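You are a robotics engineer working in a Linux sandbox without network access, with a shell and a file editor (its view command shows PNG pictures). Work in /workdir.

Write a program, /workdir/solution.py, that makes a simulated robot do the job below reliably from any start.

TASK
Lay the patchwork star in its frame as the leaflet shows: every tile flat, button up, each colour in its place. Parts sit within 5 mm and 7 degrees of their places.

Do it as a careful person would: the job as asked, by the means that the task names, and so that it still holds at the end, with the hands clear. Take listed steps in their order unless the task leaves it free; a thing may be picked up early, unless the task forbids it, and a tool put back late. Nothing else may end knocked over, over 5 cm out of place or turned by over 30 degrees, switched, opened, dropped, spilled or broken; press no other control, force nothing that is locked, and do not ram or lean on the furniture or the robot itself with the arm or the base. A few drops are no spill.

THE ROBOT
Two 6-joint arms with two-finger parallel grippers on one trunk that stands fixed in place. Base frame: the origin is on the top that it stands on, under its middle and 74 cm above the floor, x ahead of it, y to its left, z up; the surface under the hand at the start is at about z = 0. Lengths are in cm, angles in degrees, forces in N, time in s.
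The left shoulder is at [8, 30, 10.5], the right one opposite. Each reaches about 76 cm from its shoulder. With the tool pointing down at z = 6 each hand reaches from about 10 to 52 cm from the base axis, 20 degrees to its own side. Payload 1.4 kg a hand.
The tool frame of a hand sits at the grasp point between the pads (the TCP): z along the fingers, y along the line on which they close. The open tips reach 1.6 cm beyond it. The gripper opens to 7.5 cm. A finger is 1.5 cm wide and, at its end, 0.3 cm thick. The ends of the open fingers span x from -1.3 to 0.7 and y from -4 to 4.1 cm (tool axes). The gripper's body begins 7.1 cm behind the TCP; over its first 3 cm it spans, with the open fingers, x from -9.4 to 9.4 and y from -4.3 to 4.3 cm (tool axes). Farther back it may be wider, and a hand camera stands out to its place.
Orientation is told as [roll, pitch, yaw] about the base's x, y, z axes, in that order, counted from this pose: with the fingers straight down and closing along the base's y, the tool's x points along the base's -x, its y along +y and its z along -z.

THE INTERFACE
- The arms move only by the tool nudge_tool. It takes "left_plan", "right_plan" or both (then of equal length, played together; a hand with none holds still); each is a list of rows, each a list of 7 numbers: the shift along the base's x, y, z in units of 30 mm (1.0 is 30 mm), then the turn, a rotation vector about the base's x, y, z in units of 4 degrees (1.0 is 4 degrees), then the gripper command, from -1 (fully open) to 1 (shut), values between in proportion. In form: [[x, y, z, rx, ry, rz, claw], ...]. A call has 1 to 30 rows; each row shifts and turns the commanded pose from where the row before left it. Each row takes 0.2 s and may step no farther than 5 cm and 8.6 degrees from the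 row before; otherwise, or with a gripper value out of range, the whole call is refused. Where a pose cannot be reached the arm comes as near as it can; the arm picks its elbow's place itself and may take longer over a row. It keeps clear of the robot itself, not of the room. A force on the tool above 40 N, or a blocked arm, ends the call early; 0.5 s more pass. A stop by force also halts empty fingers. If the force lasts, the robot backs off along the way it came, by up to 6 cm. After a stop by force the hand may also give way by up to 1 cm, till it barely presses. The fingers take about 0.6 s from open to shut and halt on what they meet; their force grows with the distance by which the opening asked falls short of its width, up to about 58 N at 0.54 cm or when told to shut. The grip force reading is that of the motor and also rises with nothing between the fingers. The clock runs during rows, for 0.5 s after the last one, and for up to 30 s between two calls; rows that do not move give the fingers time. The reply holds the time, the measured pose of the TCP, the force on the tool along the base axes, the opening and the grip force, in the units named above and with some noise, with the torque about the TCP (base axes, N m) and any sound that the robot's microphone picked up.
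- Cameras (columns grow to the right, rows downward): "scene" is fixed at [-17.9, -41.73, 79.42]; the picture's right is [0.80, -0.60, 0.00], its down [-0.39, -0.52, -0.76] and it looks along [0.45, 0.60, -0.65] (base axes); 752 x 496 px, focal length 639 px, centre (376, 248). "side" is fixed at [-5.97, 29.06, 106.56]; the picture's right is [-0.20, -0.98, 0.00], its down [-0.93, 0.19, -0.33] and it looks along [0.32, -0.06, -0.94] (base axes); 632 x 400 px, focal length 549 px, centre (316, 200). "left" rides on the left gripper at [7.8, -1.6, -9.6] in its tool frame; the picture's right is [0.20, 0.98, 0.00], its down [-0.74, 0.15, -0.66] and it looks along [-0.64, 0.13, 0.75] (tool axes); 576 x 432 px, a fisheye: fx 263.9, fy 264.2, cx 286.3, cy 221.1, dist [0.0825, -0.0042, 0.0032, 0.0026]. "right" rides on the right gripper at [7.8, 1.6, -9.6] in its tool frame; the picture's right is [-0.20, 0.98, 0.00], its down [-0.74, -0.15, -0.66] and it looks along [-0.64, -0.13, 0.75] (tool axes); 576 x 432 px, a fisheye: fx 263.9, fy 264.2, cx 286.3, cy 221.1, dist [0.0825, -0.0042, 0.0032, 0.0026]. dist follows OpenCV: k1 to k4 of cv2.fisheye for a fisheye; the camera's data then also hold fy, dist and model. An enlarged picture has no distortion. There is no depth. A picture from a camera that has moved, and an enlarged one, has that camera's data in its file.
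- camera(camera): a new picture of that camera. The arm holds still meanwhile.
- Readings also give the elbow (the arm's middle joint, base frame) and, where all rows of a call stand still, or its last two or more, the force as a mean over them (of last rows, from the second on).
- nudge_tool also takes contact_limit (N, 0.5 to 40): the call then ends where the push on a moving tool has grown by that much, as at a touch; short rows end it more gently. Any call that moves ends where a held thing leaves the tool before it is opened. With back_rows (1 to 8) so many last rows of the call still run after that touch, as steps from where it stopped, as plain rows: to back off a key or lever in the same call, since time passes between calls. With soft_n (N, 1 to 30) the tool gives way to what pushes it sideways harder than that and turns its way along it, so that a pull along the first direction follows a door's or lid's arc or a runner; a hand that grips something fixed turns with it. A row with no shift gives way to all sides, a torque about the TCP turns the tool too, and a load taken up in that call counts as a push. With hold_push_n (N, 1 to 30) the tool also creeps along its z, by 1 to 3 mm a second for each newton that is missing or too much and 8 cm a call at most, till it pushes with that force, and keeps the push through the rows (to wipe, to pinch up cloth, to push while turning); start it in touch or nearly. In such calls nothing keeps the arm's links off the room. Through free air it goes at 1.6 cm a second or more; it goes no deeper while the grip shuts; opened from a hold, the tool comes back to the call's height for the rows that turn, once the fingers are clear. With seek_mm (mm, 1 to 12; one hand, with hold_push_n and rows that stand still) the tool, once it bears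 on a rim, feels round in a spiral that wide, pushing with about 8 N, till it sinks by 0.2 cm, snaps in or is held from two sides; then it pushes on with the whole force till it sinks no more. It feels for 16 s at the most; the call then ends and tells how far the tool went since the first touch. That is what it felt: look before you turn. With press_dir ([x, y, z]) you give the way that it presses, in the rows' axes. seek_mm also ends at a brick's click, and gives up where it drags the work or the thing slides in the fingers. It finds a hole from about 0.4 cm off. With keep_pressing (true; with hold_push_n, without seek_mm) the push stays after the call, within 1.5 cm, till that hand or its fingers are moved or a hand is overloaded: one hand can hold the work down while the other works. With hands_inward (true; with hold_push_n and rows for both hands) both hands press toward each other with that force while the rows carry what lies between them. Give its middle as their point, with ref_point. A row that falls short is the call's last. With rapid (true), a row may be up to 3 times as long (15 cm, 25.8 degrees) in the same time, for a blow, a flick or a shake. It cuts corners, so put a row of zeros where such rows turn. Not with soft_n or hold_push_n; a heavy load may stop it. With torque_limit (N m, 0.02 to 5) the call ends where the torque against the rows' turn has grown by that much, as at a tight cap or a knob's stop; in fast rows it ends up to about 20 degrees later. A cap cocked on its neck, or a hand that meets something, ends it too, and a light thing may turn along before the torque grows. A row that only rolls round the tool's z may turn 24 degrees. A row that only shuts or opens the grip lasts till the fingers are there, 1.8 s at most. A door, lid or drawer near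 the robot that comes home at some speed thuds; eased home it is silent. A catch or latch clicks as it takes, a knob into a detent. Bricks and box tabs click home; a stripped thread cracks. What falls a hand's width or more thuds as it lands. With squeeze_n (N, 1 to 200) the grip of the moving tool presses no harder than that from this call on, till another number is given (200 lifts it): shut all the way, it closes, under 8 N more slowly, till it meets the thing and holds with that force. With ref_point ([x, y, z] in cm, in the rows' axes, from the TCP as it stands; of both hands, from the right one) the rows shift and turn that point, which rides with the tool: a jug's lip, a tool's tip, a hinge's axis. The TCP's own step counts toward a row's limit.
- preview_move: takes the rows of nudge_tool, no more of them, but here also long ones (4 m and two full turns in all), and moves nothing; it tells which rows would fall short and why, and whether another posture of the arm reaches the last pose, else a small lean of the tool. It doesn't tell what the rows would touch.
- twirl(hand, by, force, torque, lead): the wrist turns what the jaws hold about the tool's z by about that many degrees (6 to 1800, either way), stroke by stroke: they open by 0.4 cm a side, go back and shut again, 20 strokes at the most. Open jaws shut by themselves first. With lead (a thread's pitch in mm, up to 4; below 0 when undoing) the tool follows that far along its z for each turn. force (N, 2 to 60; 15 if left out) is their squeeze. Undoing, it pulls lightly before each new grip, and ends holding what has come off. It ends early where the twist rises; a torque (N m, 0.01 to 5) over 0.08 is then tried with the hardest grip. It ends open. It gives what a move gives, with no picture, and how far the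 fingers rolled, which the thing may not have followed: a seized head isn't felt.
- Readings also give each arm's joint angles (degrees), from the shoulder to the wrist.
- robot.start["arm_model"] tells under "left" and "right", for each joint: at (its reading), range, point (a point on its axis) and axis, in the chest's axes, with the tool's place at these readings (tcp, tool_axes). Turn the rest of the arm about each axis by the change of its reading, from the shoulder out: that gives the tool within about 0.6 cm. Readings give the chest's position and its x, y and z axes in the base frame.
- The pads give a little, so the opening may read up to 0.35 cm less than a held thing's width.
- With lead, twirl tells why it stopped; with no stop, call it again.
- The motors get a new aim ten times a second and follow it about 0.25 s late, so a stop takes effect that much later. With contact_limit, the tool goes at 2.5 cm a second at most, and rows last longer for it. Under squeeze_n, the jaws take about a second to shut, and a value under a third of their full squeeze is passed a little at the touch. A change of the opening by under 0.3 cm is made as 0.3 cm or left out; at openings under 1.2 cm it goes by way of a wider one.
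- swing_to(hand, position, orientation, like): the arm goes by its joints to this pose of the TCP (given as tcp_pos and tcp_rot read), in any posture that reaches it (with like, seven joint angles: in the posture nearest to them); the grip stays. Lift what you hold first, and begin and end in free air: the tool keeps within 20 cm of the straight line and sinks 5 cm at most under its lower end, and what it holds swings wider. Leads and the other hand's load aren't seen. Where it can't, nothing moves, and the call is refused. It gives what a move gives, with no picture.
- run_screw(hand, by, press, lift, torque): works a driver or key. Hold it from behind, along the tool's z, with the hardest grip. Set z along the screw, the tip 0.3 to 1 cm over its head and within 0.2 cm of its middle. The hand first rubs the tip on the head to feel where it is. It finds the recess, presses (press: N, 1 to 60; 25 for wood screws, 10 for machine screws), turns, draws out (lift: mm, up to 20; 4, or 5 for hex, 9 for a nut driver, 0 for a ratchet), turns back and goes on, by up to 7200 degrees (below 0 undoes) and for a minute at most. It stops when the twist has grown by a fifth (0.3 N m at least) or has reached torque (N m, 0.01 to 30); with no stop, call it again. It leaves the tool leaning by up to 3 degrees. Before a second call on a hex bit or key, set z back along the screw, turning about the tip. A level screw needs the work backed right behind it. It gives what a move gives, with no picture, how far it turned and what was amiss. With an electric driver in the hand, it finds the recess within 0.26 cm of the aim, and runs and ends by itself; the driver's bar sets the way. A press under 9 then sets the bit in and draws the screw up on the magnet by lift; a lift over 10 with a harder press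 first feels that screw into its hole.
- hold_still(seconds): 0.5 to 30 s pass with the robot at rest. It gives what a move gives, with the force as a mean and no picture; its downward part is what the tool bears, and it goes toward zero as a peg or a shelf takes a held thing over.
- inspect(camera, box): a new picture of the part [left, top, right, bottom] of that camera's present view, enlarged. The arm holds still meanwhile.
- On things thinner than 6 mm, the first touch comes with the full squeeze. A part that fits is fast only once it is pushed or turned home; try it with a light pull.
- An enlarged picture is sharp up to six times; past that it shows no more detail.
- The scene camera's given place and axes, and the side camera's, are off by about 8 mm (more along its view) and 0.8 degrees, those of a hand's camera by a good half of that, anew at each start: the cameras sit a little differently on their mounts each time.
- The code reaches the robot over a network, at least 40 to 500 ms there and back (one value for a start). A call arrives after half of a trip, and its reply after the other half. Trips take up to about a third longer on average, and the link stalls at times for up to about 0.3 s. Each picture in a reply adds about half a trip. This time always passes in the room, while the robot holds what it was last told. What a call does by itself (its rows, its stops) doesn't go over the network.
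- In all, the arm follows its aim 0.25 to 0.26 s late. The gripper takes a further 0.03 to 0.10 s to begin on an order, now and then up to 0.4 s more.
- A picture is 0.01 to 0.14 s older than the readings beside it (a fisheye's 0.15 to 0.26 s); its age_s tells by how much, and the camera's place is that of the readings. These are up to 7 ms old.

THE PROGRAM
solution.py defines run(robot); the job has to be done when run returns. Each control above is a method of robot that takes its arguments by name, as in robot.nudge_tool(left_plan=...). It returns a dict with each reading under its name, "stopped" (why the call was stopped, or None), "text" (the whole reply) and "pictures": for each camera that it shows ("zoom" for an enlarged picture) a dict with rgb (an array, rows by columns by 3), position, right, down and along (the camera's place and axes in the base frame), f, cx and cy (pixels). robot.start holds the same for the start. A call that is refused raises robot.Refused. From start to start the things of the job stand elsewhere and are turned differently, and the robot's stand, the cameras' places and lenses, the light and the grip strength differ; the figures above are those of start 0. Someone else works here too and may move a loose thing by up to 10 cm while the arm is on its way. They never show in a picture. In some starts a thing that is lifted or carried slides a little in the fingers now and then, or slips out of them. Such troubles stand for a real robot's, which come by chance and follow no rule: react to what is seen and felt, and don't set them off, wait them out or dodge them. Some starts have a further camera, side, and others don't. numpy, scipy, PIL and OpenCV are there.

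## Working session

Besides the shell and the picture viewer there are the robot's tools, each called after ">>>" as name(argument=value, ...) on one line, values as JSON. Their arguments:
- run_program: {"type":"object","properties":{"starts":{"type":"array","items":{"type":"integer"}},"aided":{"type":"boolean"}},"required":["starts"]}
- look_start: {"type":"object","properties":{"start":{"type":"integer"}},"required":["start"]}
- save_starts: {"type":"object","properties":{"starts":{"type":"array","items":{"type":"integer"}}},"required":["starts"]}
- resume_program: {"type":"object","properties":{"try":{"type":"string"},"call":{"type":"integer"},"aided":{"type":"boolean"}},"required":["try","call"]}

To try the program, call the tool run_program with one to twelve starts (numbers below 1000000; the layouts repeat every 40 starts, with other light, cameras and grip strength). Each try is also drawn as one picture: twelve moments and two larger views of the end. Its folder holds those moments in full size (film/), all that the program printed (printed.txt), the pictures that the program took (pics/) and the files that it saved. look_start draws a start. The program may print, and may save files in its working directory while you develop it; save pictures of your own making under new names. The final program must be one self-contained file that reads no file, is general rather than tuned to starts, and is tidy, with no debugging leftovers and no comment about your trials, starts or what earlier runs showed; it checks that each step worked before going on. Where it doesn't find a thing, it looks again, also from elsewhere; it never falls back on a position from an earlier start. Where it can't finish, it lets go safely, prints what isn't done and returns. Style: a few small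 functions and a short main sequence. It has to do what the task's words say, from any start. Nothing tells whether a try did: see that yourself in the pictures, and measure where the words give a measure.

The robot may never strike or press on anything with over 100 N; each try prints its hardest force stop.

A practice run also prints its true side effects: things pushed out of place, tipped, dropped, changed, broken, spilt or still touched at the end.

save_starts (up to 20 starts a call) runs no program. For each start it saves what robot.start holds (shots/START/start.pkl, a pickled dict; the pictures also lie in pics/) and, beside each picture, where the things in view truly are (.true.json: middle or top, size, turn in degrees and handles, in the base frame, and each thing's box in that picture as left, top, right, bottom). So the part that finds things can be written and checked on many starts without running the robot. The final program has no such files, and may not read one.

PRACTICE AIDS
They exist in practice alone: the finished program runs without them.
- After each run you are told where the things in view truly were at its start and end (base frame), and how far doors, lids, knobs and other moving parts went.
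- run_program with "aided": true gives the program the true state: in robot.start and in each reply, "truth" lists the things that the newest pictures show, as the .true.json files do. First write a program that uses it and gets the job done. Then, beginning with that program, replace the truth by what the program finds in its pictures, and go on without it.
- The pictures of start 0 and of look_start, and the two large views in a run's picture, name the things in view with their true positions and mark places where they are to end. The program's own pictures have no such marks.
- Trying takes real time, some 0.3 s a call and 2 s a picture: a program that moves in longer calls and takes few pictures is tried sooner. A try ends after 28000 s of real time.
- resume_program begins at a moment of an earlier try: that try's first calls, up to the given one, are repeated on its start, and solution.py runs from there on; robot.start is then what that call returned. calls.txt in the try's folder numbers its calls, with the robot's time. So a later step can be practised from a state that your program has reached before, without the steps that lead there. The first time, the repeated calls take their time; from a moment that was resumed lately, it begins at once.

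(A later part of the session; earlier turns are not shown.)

```bash
cd /workdir; mkdir -p dev out; cat > dev/montage.py <<'E'
import pickle, numpy as np, cv2, sys
def load(s): return pickle.load(open(f'/workdir/shots/{s}/start.pkl','rb'))
for cam,cols,n,sc in (('scene',3,12,0.8),('side',3,12,0.95)):
    for k in range(0,40,n):
        ims=[]
        for s in range(k,k+n):
            if s<40 and cam in load(s)['pictures']:
                im=load(s)['pictures'][cam]['rgb'][:,:,::-1].copy()
                im=cv2.resize(im,(600,396),interpolation=cv2.INTER_AREA)
                cv2.putText(im,str(s),(5,25),0,1,(0,0,255),2)
            else: im=np.zeros((396,600,3),np.uint8)
            ims.append(im)
        rows=[np.hstack(ims[i:i+cols]) for i in range(0,n,cols)]
        cv2.imwrite(f'/workdir/out/m_{cam}_{k}.png',np.vstack(rows))
E
python3 dev/montage.py; python3 - <<'E'
import json,glob,pickle
for s in range(40):
    d=pickle.load(open(f'/workdir/shots/{s}/start.pkl','rb'))
    th={}
    for f in glob.glob(f'/workdir/shots/{s}/pics/*.true.json'):
        for t in json.load(open(f))['things']:
            th[(t['name'],tuple(t['centre']))]=t
    print(s,list(d['pictures']),d['left_tcp_pos'],d['right_tcp_pos'],d['chest position'],len(th), d['pictures']['scene']['position'])
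    for n in sorted(set(k[0] for k in th)):
        print('    ',n,[ (t['centre'][0],t['centre'][1],t['centre'][2],t['yaw']) for k,t in th.items() if k[0]==n], [t['size'] for k,t in th.items() if k[0]==n][0]) if (s<6 or 'frame' in n or 'white' in n) else None
E
```

```text
0 ['scene', 'right', 'left', 'side'] [39.88, 29.19, 11.57] [40.05, -29.34, 12.23] [-0.02, 0.01, 10.53] 16 [-17.9  -41.73  79.42]
     blue point tile [(24.7, -4.0, 1.7, -87.0), (31.9, 3.6, 1.7, -4.0), (39.1, -11.6, 1.7, 92.0), (46.3, -4.0, 1.7, 178.0)] [4.4, 4.4, 2.4]
     patchwork frame [(28.8, 23.3, 1.0, -177.0)] [21.2, 21.2, 2.0]
     pink centre tile [(43.0, 50.0, 1.7, -87.0)] [8.9, 8.9, 2.4]
     red point tile [(24.7, 3.6, 1.7, -177.0), (31.9, -11.6, 1.7, -94.0), (39.1, -4.0, 1.7, 2.0), (46.3, 3.6, 1.7, 88.0)] [4.4, 4.4, 2.4]
     white triangle tile [(12.0, 56.2, 1.2, -19.0), (11.9, 41.4, 1.2, 179.0), (32.5, 56.0, 1.7, -88.0), (32.5, 44.0, 1.7, -92.0)] [8.9, 4.4, 2.4]
     yellow corner tile [(24.7, -11.6, 1.7, -87.0), (31.9, -4.0, 1.7, -94.0)] [4.4, 4.4, 2.4]
1 ['scene', 'right', 'left', 'side'] [39.92, 29.22, 11.49] [39.97, -29.23, 12.22] [-0.01, 0.0, 10.51] 16 [-8.95 47.64 86.32]
     blue point tile [(24.7, -24.0, 1.7, -87.0), (31.4, -15.8, 1.7, 114.0), (39.1, -31.6, 1.7, 92.0), (46.3, -24.0, 1.7, 178.0)] [4.4, 4.4, 2.4]
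     patchwork frame [(30.4, 3.5, 1.0, -91.0)] [21.2, 21.2, 2.0]
     pink centre tile [(43.0, 30.0, 1.7, -87.0)] [8.9, 8.9, 2.4]
     red point tile [(24.7, -16.4, 1.7, -177.0), (31.9, -31.6, 1.7, -94.0), (39.1, -24.0, 1.7, 2.0), (46.3, -16.4, 1.7, 88.0)] [4.4, 4.4, 2.4]
     white triangle tile [(25.0, 36.0, 1.7, -87.0), (11.6, 16.7, 1.2, -165.0), (32.5, 36.0, 1.7, -88.0), (32.5, 24.0, 1.7, -92.0)] [8.9, 4.4, 2.4]
     yellow corner tile [(24.7, -31.6, 1.7, -87.0), (31.9, -24.0, 1.7, -94.0)] [4.4, 4.4, 2.4]
2 ['scene', 'right', 'left', 'side'] [40.0, 29.23, 11.54] [40.01, -29.36, 12.27] [-0.02, 0.01, 10.5] 16 [ 5.68 49.34 91.16]
     blue point tile [(24.7, -24.0, 1.7, -87.0), (31.9, -16.4, 1.7, -4.0), (39.1, -31.6, 1.7, 92.0), (46.3, -24.0, 1.7, 178.0)] [4.4, 4.4, 2.4]
     patchwork frame [(31.0, 2.9, 1.0, -92.0)] [21.2, 21.2, 2.0]
     pink centre tile [(43.0, 30.0, 1.7, -87.0)] [8.9, 8.9, 2.4]
     red point tile [(24.7, -16.4, 1.7, -177.0), (31.9, -31.6, 1.7, -94.0), (39.1, -24.0, 1.7, 2.0), (46.3, -16.4, 1.7, 88.0)] [4.4, 4.4, 2.4]
     white triangle tile [(25.0, 36.0, 1.7, -87.0), (25.0, 24.0, 1.7, -94.0), (32.5, 36.0, 1.7, -88.0), (32.5, 24.0, 1.7, -92.0)] [8.9, 4.4, 2.4]
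     yellow corner tile [(24.7, -31.6, 1.7, -87.0), (31.9, -24.0, 1.7, -94.0)] [4.4, 4.4, 2.4]
3 ['scene', 'right', 'left', 'side'] [39.98, 29.13, 11.3] [40.11, -29.25, 12.11] [-0.0, -0.01, 10.49] 16 [  7.77  28.29 109.7 ]
     blue point tile [(24.7, -4.0, 1.7, -87.0), (31.9, 3.6, 1.7, -4.0), (39.1, -11.6, 1.7, 92.0), (46.3, -4.0, 1.7, 178.0)] [4.4, 4.4, 2.4]
     patchwork frame [(32.7, 22.9, 1.0, -98.0)] [21.2, 21.2, 2.0]
     pink centre tile [(43.0, 50.0, 1.7, -87.0)] [8.9, 8.9, 2.4]
     red point tile [(24.7, 3.6, 1.7, -177.0), (31.9, -11.6, 1.7, -94.0), (39.1, -4.0, 1.7, 2.0), (46.3, 3.6, 1.7, 88.0)] [4.4, 4.4, 2.4]
     white triangle tile [(23.5, 59.6, 1.7, 40.0), (15.4, 44.6, 1.2, 65.0), (32.5, 56.0, 1.7, -88.0), (30.5, 42.2, 1.7, -125.0)] [8.9, 4.4, 2.4]
     yellow corner tile [(13.8, -1.3, 1.2, 135.0), (31.9, -4.0, 1.7, -94.0)] [4.4, 4.4, 2.4]
4 ['scene', 'right', 'left', 'side'] [40.0, 29.26, 11.53] [39.95, -29.36, 12.25] [-0.0, -0.01, 10.49] 16 [ 42.09 -45.7   90.51]
     blue point tile [(19.7, 1.0, 1.7, -87.0), (26.9, 8.6, 1.7, -4.0), (34.1, -6.6, 1.7, 92.0), (41.3, 1.0, 1.7, 178.0)] [4.4, 4.4, 2.4]
     patchwork frame [(25.5, 28.0, 1.0, -90.0)] [21.2, 21.2, 2.0]
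     pink centre tile [(38.0, 55.0, 1.7, -87.0)] [8.9, 8.9, 2.4]
     red point tile [(19.7, 8.6, 1.7, -177.0), (26.9, -6.6, 1.7, -94.0), (34.6, 0.5, 1.7, 50.0), (41.3, 8.6, 1.7, 88.0)] [4.4, 4.4, 2.4]
     white triangle tile [(7.3, 63.6, 1.2, -120.0), (20.0, 49.0, 1.7, -94.0), (27.5, 61.0, 1.7, -88.0), (6.1, 47.5, 1.2, -109.0)] [8.9, 4.4, 2.4]
     yellow corner tile [(3.1, 11.4, 1.2, -12.0), (26.9, 1.0, 1.7, -94.0)] [4.4, 4.4, 2.4]
5 ['scene', 'right', 'left', 'side'] [39.96, 29.19, 11.57] [40.0, -29.23, 12.26] [0.01, -0.01, 10.49] 16 [ 24.58 -39.73  96.75]
     blue point tile [(19.7, 1.0, 1.7, -87.0), (26.9, 8.6, 1.7, -4.0), (34.1, -6.6, 1.7, 92.0), (41.3, 1.0, 1.7, 178.0)] [4.4, 4.4, 2.4]
     patchwork frame [(25.9, 28.7, 1.0, -85.0)] [21.2, 21.2, 2.0]
     pink centre tile [(38.0, 55.0, 1.7, -87.0)] [8.9, 8.9, 2.4]
     red point tile [(19.7, 8.6, 1.7, -177.0), (26.9, -6.6, 1.7, -94.0), (34.1, 1.0, 1.7, 2.0), (41.3, 8.6, 1.7, 88.0)] [4.4, 4.4, 2.4]
     white triangle tile [(5.1, 60.6, 1.2, 13.0), (7.9, 46.9, 1.2, -128.0), (27.5, 61.0, 1.7, -88.0), (23.5, 49.6, 1.7, -174.0)] [8.9, 4.4, 2.4]
     yellow corner tile [(19.7, -6.6, 1.7, -87.0), (26.9, 1.0, 1.7, -94.0)] [4.4, 4.4, 2.4]
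6 ['scene', 'right', 'left', 'side'] [39.97, 29.25, 11.58] [39.82, -29.21, 12.24] [0.01, -0.02, 10.49] 16 [ 4.17 52.07 87.22]
     patchwork frame [(24.9, -1.3, 1.0, -89.0)] [21.2, 21.2, 2.0]
     white triangle tile [(20.0, 31.0, 1.7, -87.0), (4.3, 16.1, 1.2, 80.0), (27.5, 31.0, 1.7, -88.0), (24.0, 20.4, 1.7, -1.0)] [8.9, 4.4, 2.4]
7 ['scene', 'right', 'left', 'side'] [39.92, 29.19, 11.56] [40.08, -29.28, 12.28] [0.0, 0.01, 10.5] 16 [-21.68 -34.28  84.75]
     patchwork frame [(28.2, 28.6, 1.0, -97.0)] [21.2, 21.2, 2.0]
     white triangle tile [(6.5, 55.3, 1.2, -149.0), (8.8, 46.9, 1.2, 173.0), (23.1, 61.1, 1.7, 170.0), (24.1, 50.6, 1.7, 137.0)] [8.9, 4.4, 2.4]
8 ['scene', 'right', 'left', 'side'] [39.8, 29.26, 11.52] [39.98, -29.34, 12.22] [-0.0, 0.0, 10.51] 16 [-14.27  50.79  87.29]
     patchwork frame [(29.9, 12.8, 1.0, -83.0)] [21.2, 21.2, 2.0]
     white triangle tile [(12.5, 44.5, 1.2, 149.0), (25.0, 34.0, 1.7, -94.0), (29.7, 47.4, 1.7, -6.0), (32.2, 31.7, 1.7, 95.0)] [8.9, 4.4, 2.4]
9 ['scene', 'right', 'left', 'side'] [39.93, 29.29, 11.45] [39.95, -29.36, 12.2] [0.01, -0.0, 10.5] 16 [-2.62 53.06 84.35]
     patchwork frame [(24.6, -2.5, 1.0, -83.0)] [21.2, 21.2, 2.0]
     white triangle tile [(20.0, 31.0, 1.7, -87.0), (26.0, 21.6, 1.7, 179.0), (27.5, 31.0, 1.7, -88.0), (5.9, 13.1, 1.2, 68.0)] [8.9, 4.4, 2.4]
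10 ['scene', 'right', 'left', 'side'] [39.97, 29.17, 11.62] [40.06, -29.34, 12.29] [0.0, -0.0, 10.5] 16 [-33.46 -35.72  78.69]
     patchwork frame [(26.7, 26.8, 1.0, -93.0)] [21.2, 21.2, 2.0]
     white triangle tile [(6.9, 67.8, 1.2, -97.0), (21.7, 46.1, 1.7, -143.0), (27.5, 61.0, 1.7, -88.0), (5.1, 47.3, 1.2, 50.0)] [8.9, 4.4, 2.4]
11 ['scene', 'right', 'left', 'side'] [39.79, 29.27, 11.64] [40.0, -29.23, 12.33] [0.0, -0.0, 10.49] 16 [-8.33 45.79 86.83]
     patchwork frame [(33.5, -2.2, 1.0, -96.0)] [21.2, 21.2, 2.0]
     white triangle tile [(17.1, 29.6, 1.2, -78.0), (13.7, 15.6, 1.2, -80.0), (32.4, 34.0, 1.7, -71.0), (32.5, 19.0, 1.7, -92.0)] [8.9, 4.4, 2.4]
12 ['scene', 'right', 'left', 'side'] [39.76, 29.21, 11.54] [39.98, -29.42, 12.24] [0.01, -0.01, 10.52] 16 [-16.04 -34.15  84.94]
     patchwork frame [(30.3, 13.7, 1.0, -86.0)] [21.2, 21.2, 2.0]
     white triangle tile [(17.7, 56.6, 1.2, 123.0), (28.8, 32.4, 1.7, 159.0), (32.5, 46.0, 1.7, -88.0), (14.9, 38.8, 1.2, 23.0)] [8.9, 4.4, 2.4]
13 ['scene', 'right', 'left', 'side'] [39.97, 29.18, 11.48] [40.03, -29.28, 12.22] [0.01, 0.01, 10.5] 16 [ -46.99 -116.29  102.41]
     patchwork frame [(28.1, 8.1, 1.0, -93.0)] [21.2, 21.2, 2.0]
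     white triangle tile [(5.2, 46.1, 1.2, -25.0), (19.5, 28.5, 1.7, -92.0), (22.8, 39.6, 1.7, 55.0), (27.0, 28.7, 1.7, -90.0)] [8.9, 4.4, 2.4]
14 ['scene', 'right', 'left', 'side'] [40.06, 29.22, 11.51] [39.83, -29.24, 12.29] [-0.0, 0.0, 10.5] 16 [-8.66 53.29 87.78]
     patchwork frame [(31.4, 13.2, 1.0, -93.0)] [21.2, 21.2, 2.0]
     white triangle tile [(13.7, 40.1, 1.2, 174.0), (25.0, 34.0, 1.7, -94.0), (27.1, 47.4, 1.7, 137.0), (32.5, 34.0, 1.7, -92.0)] [8.9, 4.4, 2.4]
15 ['scene', 'right', 'left', 'side'] [39.95, 29.28, 11.54] [39.91, -29.38, 12.26] [-0.0, 0.0, 10.5] 16 [-40.02 -81.32  78.07]
     patchwork frame [(31.7, 3.3, 1.0, -87.0)] [21.2, 21.2, 2.0]
     white triangle tile [(15.9, 34.5, 1.2, -65.0), (28.1, 25.1, 1.7, 117.0), (32.5, 36.0, 1.7, -88.0), (14.2, 20.6, 1.2, -70.0)] [8.9, 4.4, 2.4]
16 ['scene', 'right', 'left', 'side'] [39.95, 29.29, 11.61] [40.07, -29.32, 12.24] [0.01, 0.01, 10.5] 16 [-10.34  44.61  87.4 ]
     patchwork frame [(30.5, 3.0, 1.0, -90.0)] [21.2, 21.2, 2.0]
     white triangle tile [(25.0, 36.0, 1.7, -87.0), (25.0, 24.0, 1.7, -94.0), (32.5, 36.0, 1.7, -88.0), (32.5, 24.0, 1.7, -92.0)] [8.9, 4.4, 2.4]
17 ['scene', 'right', 'left', 'side'] [39.88, 29.22, 11.58] [39.87, -29.34, 12.25] [-0.02, -0.01, 10.5] 16 [-46.49 -84.91 134.59]
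     patchwork frame [(31.3, 2.4, 1.0, -94.0)] [21.2, 21.2, 2.0]
     white triangle tile [(24.6, 36.5, 1.7, -88.0), (25.1, 23.0, 1.7, -89.0), (32.1, 36.4, 1.7, -89.0), (32.0, 24.4, 1.7, -93.0)] [8.9, 4.4, 2.4]
18 ['scene', 'right', 'left', 'side'] [39.81, 29.27, 11.54] [39.98, -29.24, 12.27] [0.0, 0.01, 10.49] 16 [59.62 62.62 82.61]
     patchwork frame [(29.7, 12.0, 1.0, -87.0)] [21.2, 21.2, 2.0]
     white triangle tile [(12.7, 41.7, 1.2, -68.0), (22.6, 34.0, 1.7, 95.0), (28.8, 47.5, 1.7, 104.0), (32.5, 34.0, 1.7, -92.0)] [8.9, 4.4, 2.4]
19 ['scene', 'right', 'left', 'side'] [39.91, 29.26, 11.53] [39.87, -29.21, 12.28] [0.0, -0.03, 10.49] 16 [-18.58 -82.23 106.51]
     patchwork frame [(30.5, -8.0, 1.0, -91.0)] [21.2, 21.2, 2.0]
     white triangle tile [(14.9, 22.1, 1.2, -111.0), (9.9, 7.4, 1.2, 105.0), (27.5, 24.6, 1.7, 145.0), (32.5, 14.0, 1.7, -92.0)] [8.9, 4.4, 2.4]
20 ['scene', 'right', 'left', 'side'] [39.92, 29.17, 11.57] [40.06, -29.28, 12.24] [0.0, -0.01, 10.49] 16 [-49.57 -83.35 134.43]
     patchwork frame [(30.0, 3.2, 1.0, -98.0)] [21.2, 21.2, 2.0]
     white triangle tile [(25.0, 36.0, 1.7, -87.0), (25.0, 24.0, 1.7, -94.0), (32.5, 36.0, 1.7, -88.0), (32.5, 24.0, 1.7, -92.0)] [8.9, 4.4, 2.4]
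21 ['scene', 'right', 'left', 'side'] [40.05, 29.25, 11.68] [39.97, -29.26, 12.3] [-0.01, 0.0, 10.49] 16 [ 45.99 -41.18  91.12]
     patchwork frame [(34.0, 22.6, 1.0, 90.0)] [21.2, 21.2, 2.0]
     white triangle tile [(14.6, 54.8, 1.2, -141.0), (25.0, 44.0, 1.7, -94.0), (32.5, 56.0, 1.7, -88.0), (35.1, 39.4, 1.7, 153.0)] [8.9, 4.4, 2.4]
22 ['scene', 'right', 'left', 'side'] [39.84, 29.22, 11.63] [40.03, -29.32, 12.3] [-0.0, 0.02, 10.49] 16 [-28.69 -82.98 154.35]
     patchwork frame [(29.6, -6.2, 1.0, -96.0)] [21.2, 21.2, 2.0]
     white triangle tile [(23.1, 35.3, 1.2, 169.0), (28.7, 12.7, 1.7, 2.0), (32.5, 26.0, 1.7, -88.0), (11.3, 14.3, 1.2, 155.0)] [8.9, 4.4, 2.4]
23 ['scene', 'right', 'left', 'side'] [39.97, 29.24, 12.34] [39.87, -29.19, 12.32] [-0.03, -0.01, 10.49] 16 [ -74.53 -135.74  139.86]
     patchwork frame [(29.6, 7.8, 1.0, -82.0)] [21.2, 21.2, 2.0]
     white triangle tile [(13.2, 38.4, 1.2, 83.0), (25.0, 29.0, 1.7, -94.0), (32.5, 41.0, 1.7, -88.0), (32.5, 29.0, 1.7, -92.0)] [8.9, 4.4, 2.4]
24 ['scene', 'right', 'left', 'side'] [39.57, 29.29, 12.35] [39.87, -29.3, 12.12] [0.01, 0.01, 10.48] 16 [-21.43 -33.48  78.15]
     patchwork frame [(31.3, 21.9, 1.0, -91.0)] [21.2, 21.2, 2.0]
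     white triangle tile [(12.7, 53.9, 1.2, 13.0), (11.3, 44.2, 1.2, 143.0), (29.9, 57.3, 1.7, 119.0), (31.1, 43.5, 1.7, -103.0)] [8.9, 4.4, 2.4]
25 ['scene', 'right', 'left', 'side'] [39.87, 29.19, 11.51] [40.06, -29.26, 12.23] [0.0, 0.02, 10.51] 16 [ 0.38 46.89 90.52]
     patchwork frame [(34.1, 3.0, 1.0, -100.0)] [21.2, 21.2, 2.0]
     white triangle tile [(25.0, 36.0, 1.7, -87.0), (22.9, 23.3, 1.7, 125.0), (32.5, 36.0, 1.7, -88.0), (32.5, 24.0, 1.7, -92.0)] [8.9, 4.4, 2.4]
26 ['scene', 'right', 'left', 'side'] [39.91, 29.13, 11.53] [39.98, -29.31, 12.27] [-0.02, -0.02, 10.51] 16 [  -5.01 -114.65  118.92]
     patchwork frame [(29.7, 12.6, 1.0, -88.0)] [21.2, 21.2, 2.0]
     white triangle tile [(11.3, 46.8, 1.2, 0.0), (25.0, 34.0, 1.7, -94.0), (31.0, 47.9, 1.7, -135.0), (32.5, 34.0, 1.7, -92.0)] [8.9, 4.4, 2.4]
27 ['scene', 'right', 'left', 'side'] [39.9, 29.32, 11.51] [39.99, -29.25, 12.28] [-0.01, 0.01, 10.5] 16 [ 43.5  -57.17 125.73]
     patchwork frame [(24.8, 27.5, 1.0, -95.0)] [21.2, 21.2, 2.0]
     white triangle tile [(6.7, 60.3, 1.2, -139.0), (8.5, 44.1, 1.2, -7.0), (27.5, 61.0, 1.7, -88.0), (27.5, 49.0, 1.7, -92.0)] [8.9, 4.4, 2.4]
28 ['scene', 'right', 'left', 'side'] [39.8, 29.32, 10.78] [40.02, -29.35, 12.14] [0.01, -0.02, 10.48] 16 [ -2.85 -69.66  72.35]
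     patchwork frame [(30.5, 3.8, 1.0, -85.0)] [21.2, 21.2, 2.0]
     white triangle tile [(22.7, 37.0, 1.7, 109.0), (25.0, 24.0, 1.7, -94.0), (12.4, 19.2, 1.2, 85.0), (33.3, 30.2, 1.7, 105.0)] [8.9, 4.4, 2.4]
29 ['scene', 'right', 'left', 'side'] [39.97, 29.2, 11.36] [18.62, -62.54, 11.76] [0.01, -0.0, 10.51] 16 [-17.98  34.75  80.27]
     patchwork frame [(27.1, -16.9, 1.0, 82.0)] [21.2, 21.2, 2.0]
     white triangle tile [(7.9, 9.6, 1.2, -158.0), (25.0, 4.0, 1.7, -94.0), (33.7, 17.4, 1.7, -104.0), (36.4, 0.7, 1.7, -174.0)] [8.9, 4.4, 2.4]
30 ['scene', 'right', 'left', 'side'] [40.02, 29.21, 11.54] [39.98, -29.29, 12.25] [-0.01, -0.0, 10.5] 16 [ -54.07 -105.64  123.67]
     patchwork frame [(28.7, -7.0, 1.0, 94.0)] [21.2, 21.2, 2.0]
     white triangle tile [(20.0, 26.0, 1.7, -87.0), (6.8, 9.8, 1.2, 31.0), (27.5, 26.0, 1.7, -88.0), (27.5, 14.0, 1.7, -92.0)] [8.9, 4.4, 2.4]
31 ['scene', 'right', 'left', 'side'] [40.03, 29.12, 11.6] [39.93, -29.22, 12.27] [-0.01, -0.02, 10.5] 16 [62.1  54.61 93.21]
     patchwork frame [(30.0, 2.3, 1.0, -93.0)] [21.2, 21.2, 2.0]
     white triangle tile [(21.3, 47.4, 1.2, -143.0), (24.7, 22.6, 1.7, -108.0), (32.5, 36.0, 1.7, -88.0), (32.5, 24.0, 1.7, -92.0)] [8.9, 4.4, 2.4]
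32 ['scene', 'right', 'left', 'side'] [40.02, 29.29, 11.36] [39.88, -29.21, 12.15] [-0.02, 0.0, 10.5] 16 [-8.63  4.08 62.57]
     patchwork frame [(32.8, 23.1, 1.0, -180.0)] [21.2, 21.2, 2.0]
     white triangle tile [(25.0, 56.0, 1.7, -87.0), (14.0, 44.9, 1.2, -154.0), (32.5, 56.0, 1.7, -88.0), (30.2, 40.6, 1.7, 170.0)] [8.9, 4.4, 2.4]
33 ['scene', 'right', 'left', 'side'] [39.93, 29.14, 11.46] [40.01, -29.32, 12.17] [-0.02, -0.01, 10.48] 16 [ 36.99 -38.71  92.65]
     patchwork frame [(31.9, 21.2, 1.0, -89.0)] [21.2, 21.2, 2.0]
     white triangle tile [(12.2, 54.8, 1.2, 90.0), (33.4, 42.6, 1.7, 107.0), (29.5, 58.1, 1.7, -28.0), (12.3, 45.1, 1.2, -13.0)] [8.9, 4.4, 2.4]
34 ['scene', 'right', 'left', 'side'] [39.98, 29.23, 11.44] [18.67, -62.67, 11.67] [0.01, 0.01, 10.49] 16 [-10.5   23.71  92.44]
     patchwork frame [(33.1, -16.5, 1.0, -87.0)] [21.2, 21.2, 2.0]
     white triangle tile [(12.3, 13.4, 1.2, -146.0), (10.9, -0.6, 1.2, -44.0), (27.4, 16.6, 1.7, -157.0), (26.0, 1.6, 1.7, -19.0)] [8.9, 4.4, 2.4]
35 ['scene', 'right', 'left', 'side'] [39.62, 29.25, 12.08] [40.05, -29.21, 12.22] [0.0, -0.0, 10.49] 16 [-36.4   50.87  83.57]
     patchwork frame [(30.1, -2.0, 1.0, -87.0)] [21.2, 21.2, 2.0]
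     white triangle tile [(17.6, 34.1, 1.7, 46.0), (20.0, 19.0, 1.7, -94.0), (3.7, 13.5, 1.2, 47.0), (27.5, 19.0, 1.7, -92.0)] [8.9, 4.4, 2.4]
36 ['scene', 'right', 'left', 'side'] [40.05, 29.12, 11.34] [40.05, -29.32, 12.09] [0.0, -0.0, 10.51] 16 [-25.52 -49.88  68.43]
     patchwork frame [(32.8, 24.1, 1.0, -89.0)] [21.2, 21.2, 2.0]
     white triangle tile [(25.5, 54.3, 1.7, 157.0), (25.0, 44.0, 1.7, -94.0), (12.5, 44.8, 1.2, -152.0), (32.5, 44.0, 1.7, -92.0)] [8.9, 4.4, 2.4]
37 ['scene', 'right', 'left', 'side'] [39.79, 29.21, 11.34] [40.01, -29.26, 12.05] [-0.0, 0.01, 10.5] 16 [-33.15 -43.51  68.02]
     patchwork frame [(32.2, 24.3, 1.0, 178.0)] [21.2, 21.2, 2.0]
     white triangle tile [(8.2, 63.9, 1.2, 8.0), (13.5, 46.3, 1.2, -2.0), (32.5, 48.7, 1.7, -91.0), (24.7, 45.3, 1.7, 72.0)] [8.9, 4.4, 2.4]
38 ['scene', 'right', 'left', 'side'] [39.99, 29.27, 11.63] [39.96, -29.26, 12.27] [-0.01, 0.01, 10.51] 16 [-12.3   61.55  79.6 ]
     patchwork frame [(29.6, 7.6, 1.0, -95.0)] [21.2, 21.2, 2.0]
     white triangle tile [(25.0, 41.0, 1.7, -87.0), (25.0, 29.0, 1.7, -94.0), (36.2, 44.9, 1.7, -4.0), (32.5, 29.0, 1.7, -92.0)] [8.9, 4.4, 2.4]
39 ['scene', 'right', 'left', 'side'] [39.9, 29.13, 11.56] [39.91, -29.23, 12.26] [-0.0, 0.01, 10.49] 16 [-22.43 -31.98  84.74]
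     patchwork frame [(32.4, 22.2, 1.0, -91.0)] [21.2, 21.2, 2.0]
     white triangle tile [(12.2, 57.9, 1.2, -53.0), (13.0, 44.8, 1.2, 8.0), (32.5, 56.0, 1.7, -88.0), (32.5, 44.0, 1.7, -92.0)] [8.9, 4.4, 2.4]
```

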